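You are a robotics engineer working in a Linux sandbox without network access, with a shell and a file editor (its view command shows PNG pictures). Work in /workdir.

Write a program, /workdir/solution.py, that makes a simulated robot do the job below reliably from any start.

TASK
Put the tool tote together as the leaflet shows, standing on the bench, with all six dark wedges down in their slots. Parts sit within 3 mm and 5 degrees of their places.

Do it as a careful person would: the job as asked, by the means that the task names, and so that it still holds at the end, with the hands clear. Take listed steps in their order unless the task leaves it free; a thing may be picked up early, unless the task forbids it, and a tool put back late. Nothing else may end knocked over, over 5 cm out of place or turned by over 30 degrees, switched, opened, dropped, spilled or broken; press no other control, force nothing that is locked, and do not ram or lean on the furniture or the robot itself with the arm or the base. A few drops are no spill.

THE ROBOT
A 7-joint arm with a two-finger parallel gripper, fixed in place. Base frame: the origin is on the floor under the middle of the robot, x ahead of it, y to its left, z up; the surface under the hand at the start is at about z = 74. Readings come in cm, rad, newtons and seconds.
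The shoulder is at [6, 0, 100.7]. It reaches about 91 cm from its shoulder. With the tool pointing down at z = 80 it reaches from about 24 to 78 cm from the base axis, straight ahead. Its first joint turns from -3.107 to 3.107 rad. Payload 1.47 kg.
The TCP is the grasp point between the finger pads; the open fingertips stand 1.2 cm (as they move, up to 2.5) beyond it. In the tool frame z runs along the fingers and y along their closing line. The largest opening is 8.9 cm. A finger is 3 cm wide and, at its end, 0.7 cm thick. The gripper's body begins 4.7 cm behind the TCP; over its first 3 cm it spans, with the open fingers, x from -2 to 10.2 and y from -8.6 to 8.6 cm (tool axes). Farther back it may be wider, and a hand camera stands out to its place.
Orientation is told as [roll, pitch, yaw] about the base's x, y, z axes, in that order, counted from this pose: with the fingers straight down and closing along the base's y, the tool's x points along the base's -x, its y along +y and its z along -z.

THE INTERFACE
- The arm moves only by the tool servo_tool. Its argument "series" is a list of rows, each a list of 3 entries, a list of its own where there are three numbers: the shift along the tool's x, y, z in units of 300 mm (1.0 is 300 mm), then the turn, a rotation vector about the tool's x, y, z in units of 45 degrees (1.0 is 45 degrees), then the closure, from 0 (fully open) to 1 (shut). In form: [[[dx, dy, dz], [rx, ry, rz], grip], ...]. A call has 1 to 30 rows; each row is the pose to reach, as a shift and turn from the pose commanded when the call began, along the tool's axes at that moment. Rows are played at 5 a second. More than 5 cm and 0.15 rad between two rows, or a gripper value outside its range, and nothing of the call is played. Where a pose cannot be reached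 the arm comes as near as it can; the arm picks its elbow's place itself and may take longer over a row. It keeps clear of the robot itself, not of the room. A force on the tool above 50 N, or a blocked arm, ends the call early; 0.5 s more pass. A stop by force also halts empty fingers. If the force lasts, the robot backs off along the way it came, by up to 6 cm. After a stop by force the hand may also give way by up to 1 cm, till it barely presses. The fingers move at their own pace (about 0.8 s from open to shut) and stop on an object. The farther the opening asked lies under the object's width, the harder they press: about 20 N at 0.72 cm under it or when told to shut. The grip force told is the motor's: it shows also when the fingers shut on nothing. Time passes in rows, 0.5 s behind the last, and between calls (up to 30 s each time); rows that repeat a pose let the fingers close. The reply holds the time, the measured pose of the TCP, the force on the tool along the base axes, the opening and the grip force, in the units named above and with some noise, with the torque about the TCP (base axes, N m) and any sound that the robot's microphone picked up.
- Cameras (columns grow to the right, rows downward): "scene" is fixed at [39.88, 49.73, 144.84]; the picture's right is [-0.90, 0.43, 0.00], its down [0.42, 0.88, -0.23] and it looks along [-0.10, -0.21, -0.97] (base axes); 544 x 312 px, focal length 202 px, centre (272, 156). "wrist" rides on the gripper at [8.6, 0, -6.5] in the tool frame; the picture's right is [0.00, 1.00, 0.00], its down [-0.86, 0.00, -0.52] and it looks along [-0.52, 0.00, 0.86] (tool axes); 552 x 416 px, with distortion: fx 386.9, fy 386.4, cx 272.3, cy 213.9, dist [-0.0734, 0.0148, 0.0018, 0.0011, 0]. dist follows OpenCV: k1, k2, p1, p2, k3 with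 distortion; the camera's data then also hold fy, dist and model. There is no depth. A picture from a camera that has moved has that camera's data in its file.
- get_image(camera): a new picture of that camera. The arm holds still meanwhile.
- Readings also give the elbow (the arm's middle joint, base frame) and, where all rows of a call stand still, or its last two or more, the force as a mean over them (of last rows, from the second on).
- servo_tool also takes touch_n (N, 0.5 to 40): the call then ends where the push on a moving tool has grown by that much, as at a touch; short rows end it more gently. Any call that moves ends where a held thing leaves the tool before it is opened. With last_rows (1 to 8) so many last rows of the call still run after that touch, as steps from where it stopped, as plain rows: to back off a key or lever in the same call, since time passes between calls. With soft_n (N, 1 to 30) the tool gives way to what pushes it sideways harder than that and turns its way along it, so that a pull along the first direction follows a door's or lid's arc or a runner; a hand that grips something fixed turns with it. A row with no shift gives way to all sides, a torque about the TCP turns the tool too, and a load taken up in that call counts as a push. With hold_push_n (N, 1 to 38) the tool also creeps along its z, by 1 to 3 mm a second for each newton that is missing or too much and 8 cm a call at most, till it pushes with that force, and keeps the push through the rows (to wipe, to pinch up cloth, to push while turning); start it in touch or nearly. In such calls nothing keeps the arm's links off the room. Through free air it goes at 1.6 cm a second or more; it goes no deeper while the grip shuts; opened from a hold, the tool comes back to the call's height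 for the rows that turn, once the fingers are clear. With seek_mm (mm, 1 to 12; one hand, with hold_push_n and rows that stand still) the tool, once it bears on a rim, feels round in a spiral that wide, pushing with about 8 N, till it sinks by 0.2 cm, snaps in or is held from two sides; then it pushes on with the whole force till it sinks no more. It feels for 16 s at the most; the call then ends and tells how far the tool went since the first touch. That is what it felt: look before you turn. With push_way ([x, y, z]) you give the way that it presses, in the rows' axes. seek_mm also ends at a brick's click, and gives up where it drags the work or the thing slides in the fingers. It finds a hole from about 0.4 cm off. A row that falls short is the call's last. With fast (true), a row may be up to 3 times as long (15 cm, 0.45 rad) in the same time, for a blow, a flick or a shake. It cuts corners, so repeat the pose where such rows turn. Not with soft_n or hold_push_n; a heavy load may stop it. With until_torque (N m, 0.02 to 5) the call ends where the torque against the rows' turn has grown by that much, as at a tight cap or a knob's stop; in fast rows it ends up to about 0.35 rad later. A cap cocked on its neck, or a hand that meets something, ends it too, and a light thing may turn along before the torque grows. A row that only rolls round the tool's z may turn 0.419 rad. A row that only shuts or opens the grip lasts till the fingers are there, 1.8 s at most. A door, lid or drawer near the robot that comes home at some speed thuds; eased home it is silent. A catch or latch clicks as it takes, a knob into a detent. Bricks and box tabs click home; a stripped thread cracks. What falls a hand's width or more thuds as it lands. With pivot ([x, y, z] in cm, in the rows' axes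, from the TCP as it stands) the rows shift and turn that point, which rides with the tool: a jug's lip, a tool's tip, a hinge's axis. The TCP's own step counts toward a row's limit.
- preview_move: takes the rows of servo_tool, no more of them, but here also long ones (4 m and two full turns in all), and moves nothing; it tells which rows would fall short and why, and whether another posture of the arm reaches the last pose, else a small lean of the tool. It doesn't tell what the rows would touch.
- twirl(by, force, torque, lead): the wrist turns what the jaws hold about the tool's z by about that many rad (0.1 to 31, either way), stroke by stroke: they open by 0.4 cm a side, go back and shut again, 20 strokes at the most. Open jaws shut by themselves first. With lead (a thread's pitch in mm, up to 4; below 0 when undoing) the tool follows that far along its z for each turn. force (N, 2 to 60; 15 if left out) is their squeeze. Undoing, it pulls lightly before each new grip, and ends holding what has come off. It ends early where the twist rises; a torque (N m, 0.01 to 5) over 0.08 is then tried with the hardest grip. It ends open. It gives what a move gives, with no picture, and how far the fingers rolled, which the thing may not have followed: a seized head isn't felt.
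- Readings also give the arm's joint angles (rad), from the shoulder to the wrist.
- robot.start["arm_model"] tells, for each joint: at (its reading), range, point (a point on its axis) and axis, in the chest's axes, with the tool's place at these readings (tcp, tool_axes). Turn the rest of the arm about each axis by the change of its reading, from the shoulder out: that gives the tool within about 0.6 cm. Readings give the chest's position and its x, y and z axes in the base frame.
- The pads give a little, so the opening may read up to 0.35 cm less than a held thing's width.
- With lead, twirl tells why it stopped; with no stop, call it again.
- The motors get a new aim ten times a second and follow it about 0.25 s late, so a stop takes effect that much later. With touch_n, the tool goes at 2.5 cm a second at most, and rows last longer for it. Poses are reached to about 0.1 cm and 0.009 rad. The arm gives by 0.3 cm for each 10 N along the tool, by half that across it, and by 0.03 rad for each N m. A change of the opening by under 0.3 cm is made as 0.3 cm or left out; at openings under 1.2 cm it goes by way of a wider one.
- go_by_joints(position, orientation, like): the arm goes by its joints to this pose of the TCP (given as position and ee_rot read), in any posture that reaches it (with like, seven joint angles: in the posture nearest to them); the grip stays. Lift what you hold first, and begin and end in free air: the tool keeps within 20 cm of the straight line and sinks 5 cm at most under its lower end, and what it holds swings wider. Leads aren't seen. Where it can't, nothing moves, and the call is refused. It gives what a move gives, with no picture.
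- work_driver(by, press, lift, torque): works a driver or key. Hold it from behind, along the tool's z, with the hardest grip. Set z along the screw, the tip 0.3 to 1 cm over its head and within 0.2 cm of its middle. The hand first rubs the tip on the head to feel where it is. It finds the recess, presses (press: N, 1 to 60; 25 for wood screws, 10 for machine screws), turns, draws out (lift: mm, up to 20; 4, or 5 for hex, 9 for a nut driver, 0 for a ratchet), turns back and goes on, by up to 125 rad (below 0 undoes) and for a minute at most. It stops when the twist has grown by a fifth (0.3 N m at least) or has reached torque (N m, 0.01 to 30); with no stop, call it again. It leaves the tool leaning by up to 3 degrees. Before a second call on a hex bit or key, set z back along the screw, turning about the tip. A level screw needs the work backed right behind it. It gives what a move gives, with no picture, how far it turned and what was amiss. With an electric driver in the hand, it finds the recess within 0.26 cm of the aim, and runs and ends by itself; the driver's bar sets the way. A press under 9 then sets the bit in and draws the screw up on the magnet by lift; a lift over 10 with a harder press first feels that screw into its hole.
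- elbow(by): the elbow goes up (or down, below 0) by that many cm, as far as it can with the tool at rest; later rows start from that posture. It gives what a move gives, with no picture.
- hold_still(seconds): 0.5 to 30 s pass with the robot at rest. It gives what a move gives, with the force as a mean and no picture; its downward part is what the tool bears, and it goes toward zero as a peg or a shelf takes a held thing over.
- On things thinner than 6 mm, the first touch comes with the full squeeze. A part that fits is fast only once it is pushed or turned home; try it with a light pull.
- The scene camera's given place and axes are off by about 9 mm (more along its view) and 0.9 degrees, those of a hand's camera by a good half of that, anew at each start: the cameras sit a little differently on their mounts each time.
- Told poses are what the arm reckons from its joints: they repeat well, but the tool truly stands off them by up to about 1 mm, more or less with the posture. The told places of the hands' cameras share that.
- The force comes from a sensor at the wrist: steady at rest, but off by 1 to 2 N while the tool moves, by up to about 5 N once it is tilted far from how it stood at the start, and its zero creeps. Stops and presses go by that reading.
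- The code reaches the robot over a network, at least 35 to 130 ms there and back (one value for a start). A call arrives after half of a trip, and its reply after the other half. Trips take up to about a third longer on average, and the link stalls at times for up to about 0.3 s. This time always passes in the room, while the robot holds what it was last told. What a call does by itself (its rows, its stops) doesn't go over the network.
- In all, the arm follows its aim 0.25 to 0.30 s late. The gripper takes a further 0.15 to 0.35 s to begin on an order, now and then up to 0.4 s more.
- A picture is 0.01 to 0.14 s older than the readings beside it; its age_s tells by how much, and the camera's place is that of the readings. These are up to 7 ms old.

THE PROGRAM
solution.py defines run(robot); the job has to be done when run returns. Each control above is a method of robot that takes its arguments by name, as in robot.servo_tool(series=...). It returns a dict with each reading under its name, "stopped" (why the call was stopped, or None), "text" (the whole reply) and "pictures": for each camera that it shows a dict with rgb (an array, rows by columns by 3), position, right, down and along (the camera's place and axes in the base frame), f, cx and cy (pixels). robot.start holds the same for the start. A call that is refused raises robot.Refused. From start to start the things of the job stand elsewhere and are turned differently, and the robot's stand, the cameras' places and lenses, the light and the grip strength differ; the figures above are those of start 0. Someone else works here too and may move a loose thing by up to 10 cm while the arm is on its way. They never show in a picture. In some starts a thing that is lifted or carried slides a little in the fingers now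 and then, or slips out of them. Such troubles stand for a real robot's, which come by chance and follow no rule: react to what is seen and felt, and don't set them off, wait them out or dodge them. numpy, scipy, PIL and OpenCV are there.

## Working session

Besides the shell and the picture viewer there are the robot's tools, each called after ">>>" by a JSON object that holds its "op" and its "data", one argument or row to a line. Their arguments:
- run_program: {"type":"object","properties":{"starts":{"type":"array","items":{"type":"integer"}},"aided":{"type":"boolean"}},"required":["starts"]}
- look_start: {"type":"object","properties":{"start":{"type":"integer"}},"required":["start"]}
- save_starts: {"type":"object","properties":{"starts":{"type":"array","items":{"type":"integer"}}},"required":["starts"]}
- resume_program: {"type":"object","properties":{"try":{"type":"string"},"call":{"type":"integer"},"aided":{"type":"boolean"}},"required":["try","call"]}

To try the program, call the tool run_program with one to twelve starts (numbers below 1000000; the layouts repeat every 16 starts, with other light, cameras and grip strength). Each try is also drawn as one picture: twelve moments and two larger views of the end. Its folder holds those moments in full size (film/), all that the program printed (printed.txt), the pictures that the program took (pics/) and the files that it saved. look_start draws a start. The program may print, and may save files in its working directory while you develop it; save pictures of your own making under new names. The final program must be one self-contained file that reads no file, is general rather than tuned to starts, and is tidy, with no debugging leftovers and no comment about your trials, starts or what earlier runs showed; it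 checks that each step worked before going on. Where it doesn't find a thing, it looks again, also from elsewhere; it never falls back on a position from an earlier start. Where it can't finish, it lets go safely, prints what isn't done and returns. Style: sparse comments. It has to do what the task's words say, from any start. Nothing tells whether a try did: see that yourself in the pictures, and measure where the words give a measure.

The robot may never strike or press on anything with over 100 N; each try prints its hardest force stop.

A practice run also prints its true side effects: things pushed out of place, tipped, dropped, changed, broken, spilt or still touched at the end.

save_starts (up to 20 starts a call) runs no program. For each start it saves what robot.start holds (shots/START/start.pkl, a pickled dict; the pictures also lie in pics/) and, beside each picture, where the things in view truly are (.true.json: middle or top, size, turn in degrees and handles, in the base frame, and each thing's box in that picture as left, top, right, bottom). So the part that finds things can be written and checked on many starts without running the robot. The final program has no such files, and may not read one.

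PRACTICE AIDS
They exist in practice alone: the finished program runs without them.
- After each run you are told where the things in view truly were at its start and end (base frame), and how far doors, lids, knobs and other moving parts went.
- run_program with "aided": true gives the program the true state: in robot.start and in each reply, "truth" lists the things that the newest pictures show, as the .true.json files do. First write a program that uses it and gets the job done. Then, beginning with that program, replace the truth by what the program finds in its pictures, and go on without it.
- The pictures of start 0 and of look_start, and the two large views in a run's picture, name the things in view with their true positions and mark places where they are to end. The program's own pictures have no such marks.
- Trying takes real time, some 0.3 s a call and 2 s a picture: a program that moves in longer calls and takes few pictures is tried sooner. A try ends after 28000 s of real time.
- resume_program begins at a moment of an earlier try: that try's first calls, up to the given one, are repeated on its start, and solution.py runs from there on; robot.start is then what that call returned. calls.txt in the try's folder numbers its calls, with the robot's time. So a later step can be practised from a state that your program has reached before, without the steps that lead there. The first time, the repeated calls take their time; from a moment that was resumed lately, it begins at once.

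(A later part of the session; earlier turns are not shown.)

```bash
cd /workdir && cat src/10_geom.py
```

```text
"""Assembles the tool tote: ends, four wedges, sides, dividers, handle bar, two wedges.

Lengths are in cm and angles in rad. A pose is a 4x4 matrix in the base frame.
"""
import collections
import contextlib
import functools
import itertools

import cv2
import numpy as np
from scipy.sparse import coo_matrix, csgraph
from scipy.spatial import ConvexHull
from scipy.spatial.transform import Rotation

# ---------------------------------------------------------------- geometry

X, Y, Z = np.eye(3)


def pose(R=np.eye(3), t=(0, 0, 0)):
    T = np.eye(4)
    T[:3, :3], T[:3, 3] = R, t
    return T


def shift(*t):
    return pose(t=t if len(t) == 3 else t[0])


def spin(w):
    return pose(cv2.Rodrigues(np.array(w, float))[0])


def spin_about(point, w):
    return shift(point) @ spin(w) @ shift(-np.asarray(point))


def inv(T):
    return pose(T[:3, :3].T, -T[:3, :3].T @ T[:3, 3])


def rigid(T):
    """The pose freed of rounding errors."""
    u, _, v = np.linalg.svd(T[:3, :3])
    return pose(u @ v, T[:3, 3])


def carry(T, points):
    return np.asarray(points) @ T[:3, :3].T + T[:3, 3]


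def rotvec(T):
    return Rotation.from_matrix(T[:3, :3]).as_rotvec()


def norm(v):
    return np.linalg.norm(v, axis=-1)


def unit(v):
    return v / np.maximum(norm(v), 1e-9)[..., None]


def wrap(angle):
    return (angle + np.pi) % (2 * np.pi) - np.pi


def heading(v):
    return np.arctan2(v[1], v[0])


def blend(A, B, k):
    D = inv(A) @ B
    return A @ shift(D[:3, 3] * k) @ spin(rotvec(D) * k)


def line(A, B, step=1.0, turn=0.1):
    """Poses from A (left out) to B."""
    D = inv(A) @ B
    n = int(max(norm(D[:3, 3]) / step, norm(rotvec(D)) / turn, 1) + 0.999)
    return [blend(A, B, k / n) for k in range(1, n + 1)]


def box(x0, x1, y0, y1, z0, z1, z1_far=None):
    z2 = z1 if z1_far is None else z1_far
    return np.array([[x0, y0, z0], [x1, y0, z0], [x1, y1, z0], [x0, y1, z0],
                     [x0, y0, z1], [x1, y0, z1], [x1, y1, z2], [x0, y1, z2]], float)


def mirrored(blocks, axis):
    return blocks + [b * (1 - 2 * axis) for b in blocks]


def planes(blocks):
    a, b, c = (blocks[:, i] for i in ([0, 4, 0, 1, 2, 3], [1, 5, 1, 2, 3, 0], [2, 6, 5, 6, 7, 4]))
    normals = unit(np.cross(b - a, c - a))
    normals *= np.sign(((a - blocks.mean(1)[:, None]) * normals).sum(2))[..., None]
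    return normals, (normals * a).sum(2)


def hidden(normals, offsets, points, eye):
    """Which points have one of these convex blocks between themselves and the eye."""
    flat = normals.reshape(-1, 3).T
    rate = ((eye - points) @ flat).reshape(len(points), -1, 6)
    rate[np.abs(rate) < 1e-9] = 1e-9
    t = (offsets - (points @ flat).reshape(rate.shape)) / rate
    return (np.where(rate < 0, t, 0).max(2).clip(0) < np.where(rate > 0, t, 1).min(2).clip(None, 1)).any(1)


def skin_of(blocks, spacing):
    points = []
    for b in blocks:
        counts = [int(norm(b[i] - b[0]) / spacing) + 2 for i in (1, 3, 4)]
        u, v, w = (g.reshape(-1, 1) for g in np.meshgrid(*(np.linspace(0, 1, n) for n in counts)))
        low, high = ((b[k] * (1 - u) + b[k + 1] * u) * (1 - v) + (b[k + 3] * (1 - u) + b[k + 2] * u) * v for k in (0, 4))
        points.append((low * (1 - w) + high * w)[(np.c_[u, v, w] % 1 == 0).any(1)])
    points = np.concatenate(points)
    return points[np.unique((points * 4).round(), axis=0, return_index=True)[1]]


def underside(points, cell=1.0):
    """The lowest of these points over each cell of the ground."""
    points = points[np.argsort(points[:, 2])]
    return points[np.unique((points[:, :2] / cell).round(), axis=0, return_index=True)[1]]


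class Solid:
    """A body made of convex blocks."""

    def __init__(self, blocks):
        self.blocks = np.array(blocks)
        self.normals, self.offsets = planes(self.blocks)
        self.skin = self.blocks.reshape(-1, 3)
        self.hull = self.skin[ConvexHull(self.skin).vertices]
        self.low, self.high = self.skin.min(0), self.skin.max(0)
        self.middle, self.radius = (self.low + self.high) / 2, norm(self.high - self.low) / 2

    def distance(self, points):
        heights = (points @ self.normals.reshape(-1, 3).T).reshape(*points.shape[:-1], *self.offsets.shape)
        return (heights - self.offsets).max(-1).min(-1)

    def inside(self, points):
        return self.distance(points) < 1e-6

    def gap(self, other, T, most=4.0):
        """How far it is to another solid that stands at T in this one's frame."""
        if norm(carry(T, other.middle) - self.middle) > self.radius + other.radius + most:
            return most
        for solid, points in ((self, carry(T, other.skin)), (other, carry(inv(T), self.skin))):
            points = points[((points > solid.low - most) & (points < solid.high + most)).all(1)]
            if len(points) and most > 0:
                most = min(most, solid.distance(points).min())
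        return most


class Shape(Solid):
    """A kind of thing, with points along its edges and over its skin.

    twins are the half turns that leave it the same, rests the ways it can lie on a bench.
    """

    def __init__(self, name, tone, blocks, twins=(), rests=(), spacing=0.12):
        super().__init__(blocks)
        self.name, self.tone = name, tone
        self.twins = [np.eye(4)] + [spin_about(self.middle, np.pi * axis) for axis in twins]
        self.rests = [self.set_down(spin(w)) for w in [(0, 0, 0), *rests]]
        self.trace_edges(spacing)
        self.skin = skin_of(self.blocks, 1.2 if self.radius > 20 else 0.8)

    def set_down(self, T):
        x, y, _ = carry(T, self.middle)
        return shift(-x, -y, -carry(T, self.hull)[:, 2].min()) @ T

    def trace_edges(self, spacing):
        angles = (np.arange(24) + 0.37) * np.pi / 12
        pairs = [(i, (i + 1) % 4) for i in range(4)]
        pairs += [(i + 4, j + 4) for i, j in pairs] + [(i, i + 4) for i in range(4)]
        rows = []
        for block, (i, j) in itertools.product(self.blocks, pairs):
            length = norm(block[j] - block[i])
            if length < 0.2:
                continue
            n = max(1, int(length / spacing))
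            along = (block[j] - block[i]) / length
            points = block[i] + np.outer((np.arange(n) + 0.5) / n * length, along)
            u = unit(np.cross(along, [0.3, 0.5, 0.8]))
            ring = np.outer(np.cos(angles), u) + np.outer(np.sin(angles), np.cross(along, u))
            for point, solid in zip(points, self.inside(points[:, None] + 0.01 * ring)):
                if solid.sum() not in (0, 12, 24):
                    rows.append([*point, *along, *unit(ring[~solid].mean(0)), np.cos(solid.mean() * np.pi)])
        rows = np.array(rows)
        keys = np.c_[rows[:, :3] * 1.3 / spacing, np.abs(rows[:, 3:6]) * 5].round()
        rows = rows[np.sort(np.unique(keys, axis=0, return_index=True)[1])]
        self.edges, self.along, self.outward, self.sharpness = rows[:, :3], rows[:, 3:6], rows[:, 6:9], rows[:, 9]
        self.range = 11 / ((np.arange(len(rows)) * 0.618) % 1 + 0.01)  # from afar fewer points will do


def slotted_tip(x0, y, half, z0, z1):
    near, far, slot = 11.445, 12.725, 0.64
    return [box(x0, near, y - half, y + half, z0, z1), box(far, 14, y - half, y + half, z0, z1),
            box(near, far, y - half, y - slot, z0, z1), box(near, far, y + slot, y + half, z0, z1)]


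def end_blocks():
    def roof(y):
        return 16.4 - (y - 2.6) * 7.2 / 4.3

    return [box(-1.7, 1.7, -6.9, 6.9, 0, 1.2), box(-0.7, 0.7, -6.9, 6.9, 1.2, 2.56),
            box(-0.7, 0.7, -1.26, 1.26, 2.56, 4.04), box(-0.7, 0.7, -2.6, 2.6, 4.04, 13.36),
            box(-0.7, 0.7, -2.6, 2.6, 15.04, 16.4), box(-0.7, -0.65, -1.24, 1.24, 13.36, 15.04),
            *mirrored([box(-0.7, 0.7, 1.24, 2.6, 13.36, 15.04), box(-0.7, 0.7, 3.94, 4.96, 2.56, 4.04),
                       box(-0.7, 0.7, 2.6, 4.96, 4.04, 16.4, roof(4.96)),
                       box(-0.7, 0.2, 4.96, 6.24, 2.56, roof(4.96), roof(6.24)),
                       box(-0.7, 0.7, 6.24, 6.9, 2.56, roof(6.24), 9.2)], Y)]


def wedge_blocks():
    tip = np.r_[box(-0.4, 0.4, -0.4, 0.4, 0, 1)[:4], box(-0.585, 0.585, -0.585, 0.585, 0, 0.6)[4:]]
    return [box(-0.6, 0.6, -1.2, 1.2, 2.2, 4.2), box(-0.585, 0.585, -0.585, 0.585, 0.6, 2.2), tip]


def stand_blocks():
    cuts = [-16.2] + [(i - 2.5) * 5.6 + d for i in range(6) for d in (-0.67, 0.67)] + [16.2]
    return mirrored([box(-16.2, 16.2, 0.67, 1.8, 0, 2.8)], Y) + [
        box(a, b, -0.67, 0.67, 0, 2.8) for a, b in zip(cuts[::2], cuts[1::2])]


QUARTER = np.pi / 2
BOTTOM = Shape('bottom', 'beech', [box(-10, 10, -4.95, 4.95, 2.6, 4)] + mirrored(
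    [box(5.2, 8, -4.95, 4.95, 0, 2.6)] + mirrored(slotted_tip(10, 2.6, 1.3, 2.6, 4), Y), X), [Z])
END = Shape('end', 'cherry', end_blocks(), [], [X * QUARTER, -X * QUARTER, Y * 1.637, Y * -1.637])
SIDE = Shape('side', 'cherry', [box(-10.45, 10.45, -0.6, 0.2, 0, 5.4), box(-2.76, 2.76, 0.2, 0.6, 0, 5.4)]
             + mirrored([box(4.04, 10.45, 0.2, 0.6, 0, 5.4)], X), [Y], [X * QUARTER, -X * QUARTER, Y * QUARTER])
DIVIDER = Shape('divider', 'pine', [box(-5.35, 5.35, -0.6, 0.6, 0, 4)], [X, Y, Z], [X * QUARTER, Y * QUARTER])
HANDLE = Shape('handle bar', 'pine', mirrored(slotted_tip(0, 0, 1.2, 0, 1.6), X), [X, Y, Z],
               [X * QUARTER, Y * QUARTER])
WEDGE = Shape('wedge', 'walnut', wedge_blocks(), [Z], [Y * QUARTER, X * QUARTER, X * 1.222, X * np.pi], 0.08)
STAND = Shape('key stand', 'deal', stand_blocks(), [Z], spacing=0.2)
LEAFLET = Shape('leaflet', 'paper', [np.r_[box(-21, 21, -9.75, 9.65, 0, 1)[:4], box(-21, 21, 5.4, 5.6, 0, 26.3)[4:]]],
                spacing=0.4)


class Thing:
    def __init__(self, shape, T):
        self.shape, self.T = shape, T
        self.seat = None
        self.lost = False

    @property
    def middle(self):
        return carry(self.T, self.shape.middle)

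    @property
    def corners(self):
        return carry(self.T, self.shape.hull)

    @property
    def skin(self):
        return carry(self.T, self.shape.skin)
```

```bash
cd /workdir && cat src/50_plan.py
```

```text
# ---------------------------------------------------------------- planning

HOVER, SPARE = 6.0, 1.4
FIXTURES = (STAND, LEAFLET)


class Seat:
    """Where a part belongs in the bottom's frame, and the straight way in.

    way points back out. gates are the depths still to go at which the part has to enter something.
    leads are the points of the part that enter first; each follows a host, the seat of another part.
    short is the depth at which the fingers let go: a wedge drops the last bit, the bar is pushed.
    A board goes into its grooves heel first, with its toe higher by rise.
    """

    def __init__(self, step, shape, T, way, aside, start, gates, leads, hosts=()):
        self.step, self.shape, self.T, self.way, self.aside, self.start = step, shape, T, way, aside, start
        self.gates, self.leads, self.hosts = gates, np.array(leads, float), hosts
        self.steepest = {WEDGE: 0.7, END: 0.3}.get(shape, 0.05)
        self.short = {WEDGE: 0.7, HANDLE: 3.0}.get(shape, 0.0)
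        self.rise = {SIDE: 1.0, DIVIDER: 0.6}.get(shape, 0.0)
        self.thing, self.misses, self.stance = None, 0, np.eye(4)
        if self.rise:
            heel, toe = self.leads
            along = unit(toe - heel)
            self.stance = shift(0.15 * along) @ spin_about(heel, self.rise / norm(toe - heel) * np.cross(along, Z))


def leaflet_steps():
    signs = (1, -1)

    def place(x, y, z, quarters):
        return shift(x, y, z) @ spin(quarters * QUARTER * Z)

    ends = [Seat(0, END, place(10.7 * s, 0, 0, s + 1), s * X, Z, 5.8, [4.0], [(0.7, 2.6 * t, 3.3) for t in signs])
            for s in signs]
    wedges = [Seat(1, WEDGE, place(12.085 * s, 2.6 * t, 1.8, s - 1), Z, s * X, 3.0, [2.2], [(0, 0, 0)])
              for s in signs for t in signs]
    sides = [Seat(2, SIDE, place(0, 5.6 * t, 2.6, t + 1), Z, t * Y, 11.0, [9.85],
                  [(-10.45 * s * t, 0, 0) for s in signs], ends) for t in signs]
    dividers = [Seat(3, DIVIDER, place(3.4 * s, 0, 4, s), Z, -s * X, 4.9, [4.0],
                     [(5.35 * s * t, 0, 0) for t in signs], sides) for s in signs]
    handle = Seat(4, HANDLE, shift(0, 0, 13.4), X, Z, 26.4, [25.4, 4.0], [(10.7 * s, 0, 0.8) for s in signs], ends)
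    keys = [Seat(5, WEDGE, place(12.085 * s, 0, 12.8, s - 1), Z, s * X, 4.2, [2.2], [(0, 0, 0)], [handle])
            for s in signs]
    return [ends, wedges, sides, dividers, [handle], keys]


def tilts(poses):
    return np.arccos(np.clip(-poses[..., 2, 2], -1, 1))


def usable(poses, widths, level, steepest=1.1):
    """Which tool poses are steep enough and clear of the bench."""
    good, widths = tilts(poses) < steepest, np.broadcast_to(widths, len(poses))
    for width in np.unique(widths):
        points = np.concatenate([solid.hull for opening in (width, width + SPARE) for solid in hand(opening)])
        some = good & (widths == width)
        good[some] = (poses[some, 2, :3] @ points.T).min(1) + poses[some, 2, 3] > level + 0.17
    return good


@functools.lru_cache(None)
def clear_grips(step):
    """Which grips leave room between the hand and the parts that are in place by this step."""
    steps = leaflet_steps()
    seat = steps[step][0]
    parts = [Thing(BOTTOM, np.eye(4))] + [other for seats in steps[:step + 1] for other in seats if other is not seat]
    grasps = grasps_of(seat.shape)
    clear = tilts(seat.T @ grasps.G) < seat.steepest
    for i in np.nonzero(clear & (seat.shape is not HANDLE))[0]:
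        home, width = shift(seat.short * seat.way) @ seat.T @ grasps.G[i], grasps.width[i]
        stages = [(home, width), (home, width + SPARE), (home @ shift(0, 0, -3), width + SPARE),
                  (shift((seat.start - seat.short) * seat.way) @ home, width)]
        clear[i] = all(hand_gap(part.shape, inv(T) @ part.T, opening, 0.3) > 0.2
                       for T, opening in stages for part in parts)
    return clear


def working_poses():
    """The farthest poses of the hand round the tote, in the bottom's frame."""
    poses = [shift(15.4, y, 12) @ spin(0.26 * Y) for y in (2.6, -2.6)] + [shift(13.5, 0, 24), shift(19, 0, 16.5)]
    return np.array([spin((turn + np.pi) * Z) @ T @ spin(np.pi * Z) @ DOWN for turn in (0, np.pi) for T in poses])


class Plan:
    """Take the thing, seen as `twin`, at `grip` in its frame; hold it by G; bring it to `goal`."""

    def __init__(self, thing, twin, G, width, goal, cost, blockers, skew=np.eye(4)):
        self.thing, self.twin, self.G, self.width, self.goal = thing, twin, G, width, goal
        self.cost, self.blockers, self.grip = cost + 1.5 * len(blockers), blockers, G @ skew


class Planner(Lookout):
    def __init__(self, robot):
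        super().__init__(robot)
        self.steps, self.site, self.skyline = leaflet_steps(), None, None
        self.dice, self.unrest = np.random.default_rng(0), 0.0

    def loose(self, shape=None):
        return [thing for thing in self.things if thing not in self.tote()
                and thing.shape not in FIXTURES and shape in (None, thing.shape)]

    def open_seats(self, shape=None):
        """The empty seats of the first step that has any."""
        steps = ([seat for seat in step if not seat.thing and shape in (None, seat.shape)] for step in self.steps)
        return next(filter(None, steps), [])

    def tote_to_be(self):
        site = self.bottom.T if self.site is None else self.site
        return [Thing(BOTTOM, site)] + [Thing(seat.shape, site @ seat.T) for step in self.steps[:3] for seat in step]

    def place_of(self, seat, left=0.0):
        """The seat's pose as its hosts really stand, with a depth left to go."""
        T = self.bottom.T @ seat.T
        if seat.hosts and all(host.thing for host in seat.hosts):
            drawn = carry(T, seat.leads)
            real = np.array([carry(host.thing.T @ inv(host.T) @ seat.T, lead)
                             for host, lead in zip(seat.hosts, seat.leads)])
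            turn = np.cross(unit(drawn[-1] - drawn[0]), unit(real[-1] - real[0]))
            T = shift(real.mean(0)) @ spin(turn) @ shift(-drawn.mean(0)) @ T
        return T @ shift(left * seat.way @ seat.T[:3, :3])

    def way_out(self, seat):
        return self.bottom.T[:3, :3] @ seat.way

    def approach(self, seat):
        """Where a part waits before it goes in."""
        aside = self.bottom.T[:3, :3] @ seat.aside * {WEDGE: 1.6, END: 2.2}.get(seat.shape, 0.5)
        return shift(aside) @ self.place_of(seat, seat.start)

    def depth_left(self, seat, T):
        mark = seat.leads.mean(0) if seat.shape is END else seat.shape.middle
        return (carry(inv(self.place_of(seat)) @ T, mark) - mark) @ (seat.way @ seat.T[:3, :3])

    def astray(self, seat, T):
        """How far the leads of a part at T are off their way."""
        on_way = self.place_of(seat, self.depth_left(seat, T))
        return min(norm(carry(T @ twin, seat.leads) - carry(on_way, seat.leads)).max() for twin in seat.shape.twins)

    def engaged(self, seat, T):
        """Whether a part at T has entered the seat, if only by a little."""
        if seat.shape is HANDLE:
            holes = carry(inv(T) @ self.place_of(seat), seat.leads) - HANDLE.middle
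            return (np.abs(holes) < (14.6, 1, 1)).all(1).any()
        return -4 < self.depth_left(seat, T) < seat.gates[0] - 0.1 and self.astray(seat, T) < 0.5

    def workable(self, poses, widths, steepest=1.1, backs=(HOVER, 0)):
        """Which tool poses are usable and within reach, as is the way back from them."""
        good = usable(poses, widths, self.level, steepest)
        for back in backs:
            if good.any():
                q, reached = self.arm.solve(poses[good] @ shift(0, 0, -back))
                links = self.arm.links(q)
                clear = (links[..., 2] > np.maximum(self.skyline(links), self.level + 9)).all(1)
                good[good] = reached & (clear | (tilts(poses[good]) < 0.35))
        return good

    def hindrances(self, poses, width, fixed):
        """The loose things in the way of the open hand at these poses, or None if a fixed thing is."""
        found, fixtures = set(), [thing for thing in self.things if thing.shape in FIXTURES]
        for T in poses:
            def near(things, gap):
                return {t for t in things if hand_gap(t.shape, inv(T) @ t.T, width + SPARE, 0.5) < gap}

            if (self.beyond_fence(carry(T, hand(width + SPARE)[1].hull)).max() > 10
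                    or near(fixed, 0.15) or near(fixtures, 0.45)):
                return None
            found |= near(set(self.loose()) - set(fixed), 0.45)
        return found

    def in_the_way_of(self, grip, width, fixed):
        return self.hindrances([grip @ shift(0, 0, -back) for back in (0, 2, 4, HOVER)], width, fixed)

    def burden(self, thing):
        """The loose things that lie or lean on this one."""
        return {other for other in self.loose() if other.middle[2] > thing.middle[2] + 0.2
                and abs(other.T[2, 2]) < 0.999 and thing.shape.gap(other.shape, inv(thing.T) @ other.T, 0.3) < 0.2}

    def swept(self, shape, poses, gap=0.8):
        """The things other than the tote that a part would meet at these poses."""
        return {thing for thing in self.things if thing not in self.tote()
                and any(shape.gap(thing.shape, inv(T) @ thing.T, gap + 0.1) < gap for T in poses)}

    def grip_costs(self, shape, T):
        """Steep, broad grips over the middle are the best."""
        grasps = grasps_of(shape)
        poses = T @ grasps.G
        lever = norm((poses[:, :3, 3] + 1.5 * poses[:, :3, 2] - carry(T, shape.middle))[:, :2])
        hard_to_see = 0.9 * np.abs(grasps.G[:, 0, 1]) if shape is WEDGE else 0
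        variety = self.unrest * self.dice.random(len(poses))  # so that a plan that fails is not made again and again
        return tilts(poses) + 0.12 * lever - 0.7 * np.log(grasps.area) + hard_to_see + variety

    def strokes(self, seat, left, homes):
        """For each grip on the bar, the depth left once the fingers have come up to an end."""
        way = self.way_out(seat)
        along = (homes[:, :3, 3] - self.bottom.T[:3, 3]) @ way
        until = np.maximum(seat.short, np.where(along + left > 11, 13.3, -8.1) - along)
        sees_tip = (homes[:, :3, 0] @ way < -0.9) & (np.abs(along + 7.5) < 0.8)
        for gate in seat.gates:
            if left > gate - 0.3:
                until = np.where(sees_tip, until, np.maximum(until, gate + 0.6))
        return until

    def seat_grips(self, seat, left):
        """The grips that suit the seat, best first: index, cost and the depth that they leave."""
        grasps, place = grasps_of(seat.shape), self.place_of(seat)
        homes, way = place @ grasps.G, self.way_out(seat)
        until = self.strokes(seat, left, homes) if seat.shape is HANDLE else np.full(len(homes), seat.short)
        good = clear_grips(seat.step) & ((until == seat.short) | (until < min(left, seat.gates[0]) - 2))
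        for depth, backs in (np.full(len(homes), left), (1.5, 0)), (until, (HOVER, 0)):
            poses = homes[good]
            poses[:, :3, 3] += np.outer(depth[good], way)
            good[good] = self.workable(poses, grasps.width[good], backs=backs)
        costs = self.grip_costs(seat.shape, place) + until
        if seat.shape is HANDLE:
            costs -= homes[:, :3, 0] @ way  # better with the tote in view
        return sorted(((i, costs[i], until[i]) for i in np.nonzero(good)[0]), key=lambda row: row[1])

    def plan_fitting(self, seat, things, left):
        """The best way to bring one of these things to the seat, or None."""
        grasps, rows = grasps_of(seat.shape), self.seat_grips(seat, left)
        swept = self.swept(seat.shape, [self.place_of(seat, depth) for depth in np.linspace(0, left + 0.6, 12)])
        if not rows or (seat.shape is HANDLE and swept - set(self.loose())):
            return None
        index, swept, options = np.array([row[0] for row in rows]), swept & set(self.loose()), []
        homes = self.place_of(seat) @ grasps.G[index]

        @functools.lru_cache(None)
        def at_seat(i, until):
            poses = [self.place_of(seat, depth) @ grasps.G[i] for depth in np.linspace(until, left, 4)]
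            return self.hindrances(poses + [poses[0] @ shift(0, 0, -back) for back in (2, 4)], grasps.width[i],
                                   self.tote() if seat.shape is HANDLE else [])

        for thing, twin in itertools.product(things, seat.shape.twins):
            poses = thing.T @ twin @ grasps.G[index]
            far = 0.015 * norm(thing.middle - self.place_of(seat)[:3, 3])
            if left == seat.start or norm(rotvec(inv(self.place_of(seat)) @ thing.T @ twin)) < 1:
                options += [(rows[k][1] + tilts(poses[k]) + far + 0.15 * self.arm.swing(poses[k], homes[k]), k, thing, twin)
                            for k in np.nonzero(self.workable(poses, grasps.width[index], 0.8))[0]]
        best = None
        for cost, k, thing, twin in sorted(options, key=lambda option: option[0]):
            if best and cost > best.cost - 0.2:
                break
            i, _, until = rows[k]
            G, width, there = grasps.G[i], grasps.width[i], at_seat(i, until)
            here = None if there is None else self.in_the_way_of(thing.T @ twin @ G, width, [thing, *self.tote()])
            if here is not None:
                plan = Plan(thing, twin, G, width, until, cost, (here | there | swept | self.burden(thing)) - {thing})
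                best = plan if best is None or plan.cost < best.cost else best
        return best

    def stays_at_hand(self, shape, T, grips):
        """Whether a thing at T can be taken by one of these grips when the tote is built."""
        grasps, fixed = grasps_of(shape), self.tote_to_be()
        poses = np.concatenate([T @ twin @ grasps.G[grips] for twin in shape.twins])
        widths = np.tile(grasps.width[grips], len(shape.twins))
        return any(self.in_the_way_of(poses[k], widths[k], fixed) is not None
                   for k in np.nonzero(self.workable(poses, widths))[0])

    def free_spots(self, thing, rest):
        """Poses on the bench with room round them, clear of the work on the tote, and their costs."""
        reach, shape = 18 if self.open_seats(END) else 15, thing.shape
        taken = [other.corners for other in self.things if other is not thing]
        taken.append(carry(self.tote_to_be()[0].T, box(-reach, reach, -7.5, 7.5, 0, 0)))
        bench = Chart.covered([self.outline])
        room = Chart(np.minimum(Chart.distances(Chart.covered(taken)).values, 3 * Chart.distances(1 - bench).values))
        grid = Chart.SPOTS[::3, ::3][bench[::3, ::3] > 0]
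        awkward = np.maximum(0, np.abs(norm(grid - self.arm.shoulder[:2]) - 48) - 12)
        far = 0.02 * norm(grid - thing.middle[:2]) + 0.01 * norm(grid - self.bottom.middle[:2])
        skin, rows = np.r_[shape.hull, shape.skin[::len(shape.skin) // 40]], []
        for turn in np.linspace(0, 2 * np.pi, 24 if shape.radius > 8 else 12, endpoint=False):
            T = shift(0, 0, self.level) @ spin(turn * Z) @ self.square @ rest
            least = room(grid[:, None] + carry(T, skin)[:, :2]).min(1)
            costs = far + 0.1 * awkward + 0.5 * np.maximum(0, 5 - least) + self.unrest * self.dice.random(len(grid))
            costs[least < 1.5] = np.inf
            for _ in range(12):
                k = costs.argmin()
                rows += [(shift(*grid[k], 0) @ T, costs[k])] if costs[k] < np.inf else []
                costs[norm(grid - grid[k]) < 7] = np.inf
        return np.array([T for T, _ in rows]).reshape(-1, 4, 4), np.array([cost for _, cost in rows])

    def resting_places(self, thing, rests, steepest, margin):
        """The free places for a thing: their poses, the cost of going on from each, and of each grip there.

        A thing that has fallen over may need several moves, with a new grip for each, to reach its seat.
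        """
        shape, grasps, tables = thing.shape, grasps_of(thing.shape), []
        relief = self.relief([other for other in self.things if other is not thing] + self.tote_to_be(), margin)
        for rest in rests:
            spots, costs = self.free_spots(thing, rest)
            for twin in shape.twins if len(spots) else ():
                grips = np.nonzero(usable(rest @ twin @ grasps.G, grasps.width, -0.02, steepest))[0]
                _, samples, family = np.unique(grasps.family[grips], return_index=True, return_inverse=True)
                good = np.zeros((len(spots), len(samples)), bool)
                for k, i in enumerate(grips[samples]):
                    skin = hand_skin(grasps.width[i] + SPARE)
                    skin = underside(carry(rest @ twin @ grasps.G[i], np.r_[skin, skin - HOVER * Z]), 1.3)
                    skin = carry(inv(rest), skin) @ spots[:, :3, :3].transpose(0, 2, 1) + spots[:, None, :3, 3]
                    good[:, k] = (skin[..., 2] > relief(skin)).all(1)
                at, by = np.nonzero(good)
                good[at, by] = self.workable(spots[at] @ twin @ grasps.G[grips[samples[by]]], 0)
                table = np.where(good[:, family], self.grip_costs(shape, rest @ twin)[grips] + 2, np.inf)
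                tables.append((rest, spots @ twin, costs, grips, table.astype(np.float32)))
        to_seat = np.full(len(grasps.G), 30.0)
        for i, cost, _ in (row for seat in self.open_seats(shape) for row in self.seat_grips(seat, seat.start)):
            to_seat[i] = min(to_seat[i], cost + 2)
        to_seat[tilts(grasps.G) > 0.75] = np.inf
        for _ in range(4):
            onward = [np.min([(table + to_seat[grips]).min(1, initial=99) for other, _, _, grips, table in tables
                              if other is rest], 0) + costs for rest, _, costs, _, _ in tables]
            for (_, _, _, grips, table), ahead in zip(tables, onward):
                to_seat[grips] = np.minimum(to_seat[grips], (table + ahead[:, None]).min(0))
        return [(spots, ahead, grips, table) for (_, spots, _, grips, table), ahead in zip(tables, onward)]

    def best_spot(self, thing, G, width, spots, costs):
        """The cheapest of these spots at which the thing can be set down by this grip, and its cost; or None."""
        order = np.argsort(costs)[:min(30, (costs < 99).sum())]
        for k in order[self.workable(spots[order] @ G, width)]:
            if self.in_the_way_of(spots[k] @ G, width, self.tote()) in (set(), {thing}):
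                return spots[k], costs[k]

    def plan_moving(self, thing):
        """The best way to set a thing down elsewhere, on its way to a seat; or None."""
        shape, grasps, best = thing.shape, grasps_of(thing.shape), None
        for rests, steepest, margin in (shape.rests[:1], 0.3, 1.5), (shape.rests, 1.1, 1.0), (shape.rests, 1.1, 0.5):
            if steepest < 1 and abs(thing.T[2, 2]) < 0.97:
                continue
            places, ahead = self.resting_places(thing, rests, steepest, margin), np.full(len(grasps.G), np.inf)
            for _, onward, grips, table in places:
                ahead[grips] = np.minimum(ahead[grips], (table + onward[:, None]).min(0))
            costs, tried = ahead + self.grip_costs(shape, thing.T), collections.Counter()
            for angle in 0, 0.2, -0.2, 0.4, -0.4:
                skew, index = spin_about(1.5 * Z, angle * X), np.argsort(costs)[:(costs < 99).sum()]
                for i in index[self.workable(thing.T @ grasps.G[index] @ skew, grasps.width[index])]:
                    G, width, penalty = grasps.G[i], grasps.width[i], 8 * abs(angle)
                    tried[angle, grasps.family[i]] += 1
                    if (best and costs[i] + penalty > best.cost - 0.3) or tried[angle, grasps.family[i]] > 8:
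                        continue
                    here = self.in_the_way_of(thing.T @ G @ skew, width, [thing, *self.tote()])
                    there = here is not None and self.best_spot(thing, G, width, *map(np.concatenate, zip(*(
                        (spots, onward + table[:, grips == i].min(1, initial=99)) for spots, onward, grips, table in places))))
                    if there:
                        plan = Plan(thing, np.eye(4), G, width, there[0], costs[i] - ahead[i] + there[1] + penalty,
                                    here | self.burden(thing), skew)
                        best = plan if best is None or plan.cost < best.cost else best
            if best and best.cost < 34:
                break
        return best

    def spot_for_held(self):
        """A free pose on the bench for what is held, with the grip as it is, or None."""
        thing, G = self.held, inv(self.hold)
        for rest, twin in itertools.product(thing.shape.rests, thing.shape.twins):
            if tilts(rest @ twin @ G) < 1.1:
                spots, costs = self.free_spots(thing, rest @ twin)
                found = self.best_spot(thing, G, self.width, spots,
                                       costs + [0.2 * self.arm.swing(self.arm.T, T @ G) for T in spots])
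                if found:
                    return found[0]

    def plan_dragging(self, thing):
        """Two tool poses between which the shut fingertips can drag a thing out by its top, or None."""
        shape, others = thing.shape, [other for other in self.things if other is not thing]
        top, tips = thing.middle + np.outer(np.arange(10, 0, -0.05), Z), hand(0)[0].hull
        top = top[shape.inside(carry(inv(thing.T), top)).argmax()]

        def gaps(step):
            return [min(shape.gap(other.shape, inv(shift(k * step) @ thing.T) @ other.T, 5) for other in others)
                    for k in (0, 0.2, 0.4, 0.7, 1)]

        inside = Chart.distances(1 - Chart.covered([self.outline]))
        steps = [5 * carry(spin(turn * Z), X) for turn in np.linspace(0, 2 * np.pi, 16, endpoint=False)]
        steps = sorted(steps, key=lambda step: -sum(gaps(step)) - min(5, inside(top + step)) - 3 * self.unrest * self.dice.random())
        for step in (step for step in steps if min(gaps(step)) > gaps(step)[0] - 0.3 and inside(top + step) > 0):
            for lean, side, turn in itertools.product((0, 0.3, 0.6), (0, 0.8, -0.8), np.arange(12) * np.pi / 6):
                T = spin(lean * np.cross(Z, carry(spin(side * Z), unit(step)))) @ spin(turn * Z) @ DOWN
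                T = shift(top - carry(T, 2.4 * Z) * [1, 1, 0] - carry(T, tips)[:, 2].min() * Z) @ T
                poses = np.array([T @ shift(0, 0, -4), T, shift(step / 2) @ T, shift(step) @ T])
                if self.workable(poses, 0, backs=(0,)).all() and all(
                        hand_gap(other.shape, inv(P) @ other.T, 0, 0.5) > 0.3 for P in poses for other in others):
                    return poses[[1, 3]]

    def good_sites(self, sites, margin):
        """Yields those poses of the bottom at which all the work is within reach and clear of the fixtures."""
        for some in np.array_split(sites, len(sites) // 100 + 1):
            poses = some[:, None] @ working_poses()
            poses[..., :3, 3] += margin * unit((poses[..., :3, 3] - self.arm.shoulder) * [1, 1, 0])
            reached = self.arm.solve(poses)[1].reshape(len(some), 2, -1)
            for site in some[reached[..., :3].all((1, 2)) & reached[..., 3].any(1)]:
                ends = [site @ shift(left * seat.way) @ seat.T for seat in self.steps[0] for left in (0, 3, 6)]
                hands = [site @ T @ shift(0, 0, k) for T in working_poses() for k in (0, 5)]
                if (not self.swept(END, ends, 0.3 + margin) - set(self.loose())
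                        and self.hindrances(hands, 2.4, []) is not None):
                    yield site

    def plan_sliding(self):
        """The best way to slide the bottom to a good site, or None."""
        bottom, grasps, best = self.bottom, grasps_of(BOTTOM), None
        steps = np.arange(-13.5, 14, 1.5)
        moves = np.array(list(itertools.product(steps, steps, np.linspace(-0.6, 0.6, 13))))
        moves = moves[np.argsort(norm(moves * [1, 1, 12]))]
        sites = np.array([bottom.T @ shift(x, y, 0) @ spin(turn * Z) for x, y, turn in moves])
        grips = sorted(np.nonzero((tilts(grasps.G) < 0.3) & (grasps.area > 2.5))[0], key=lambda i: tilts(grasps.G[i]))
        for site in itertools.islice(self.good_sites(sites, 2.0), 25):
            path, cost = line(bottom.T, site, 1.5), 0.2 * norm(carry(site, BOTTOM.hull) - bottom.corners).max()
            swept = self.swept(BOTTOM, path)
            for i in grips if swept <= set(self.loose()) else ():
                G, width = grasps.G[i], grasps.width[i]
                if self.workable(np.array([bottom.T, site]) @ G, width).all():
                    here = self.in_the_way_of(bottom.T @ G, width, self.tote())
                    there = self.hindrances([T @ G for T in path], width, [])
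                    if here is not None and there is not None:
                        plan = Plan(bottom, np.eye(4), G, width, site, cost, here | there | swept)
                        best = plan if best is None or plan.cost < best.cost else best
                        break
        return best
```

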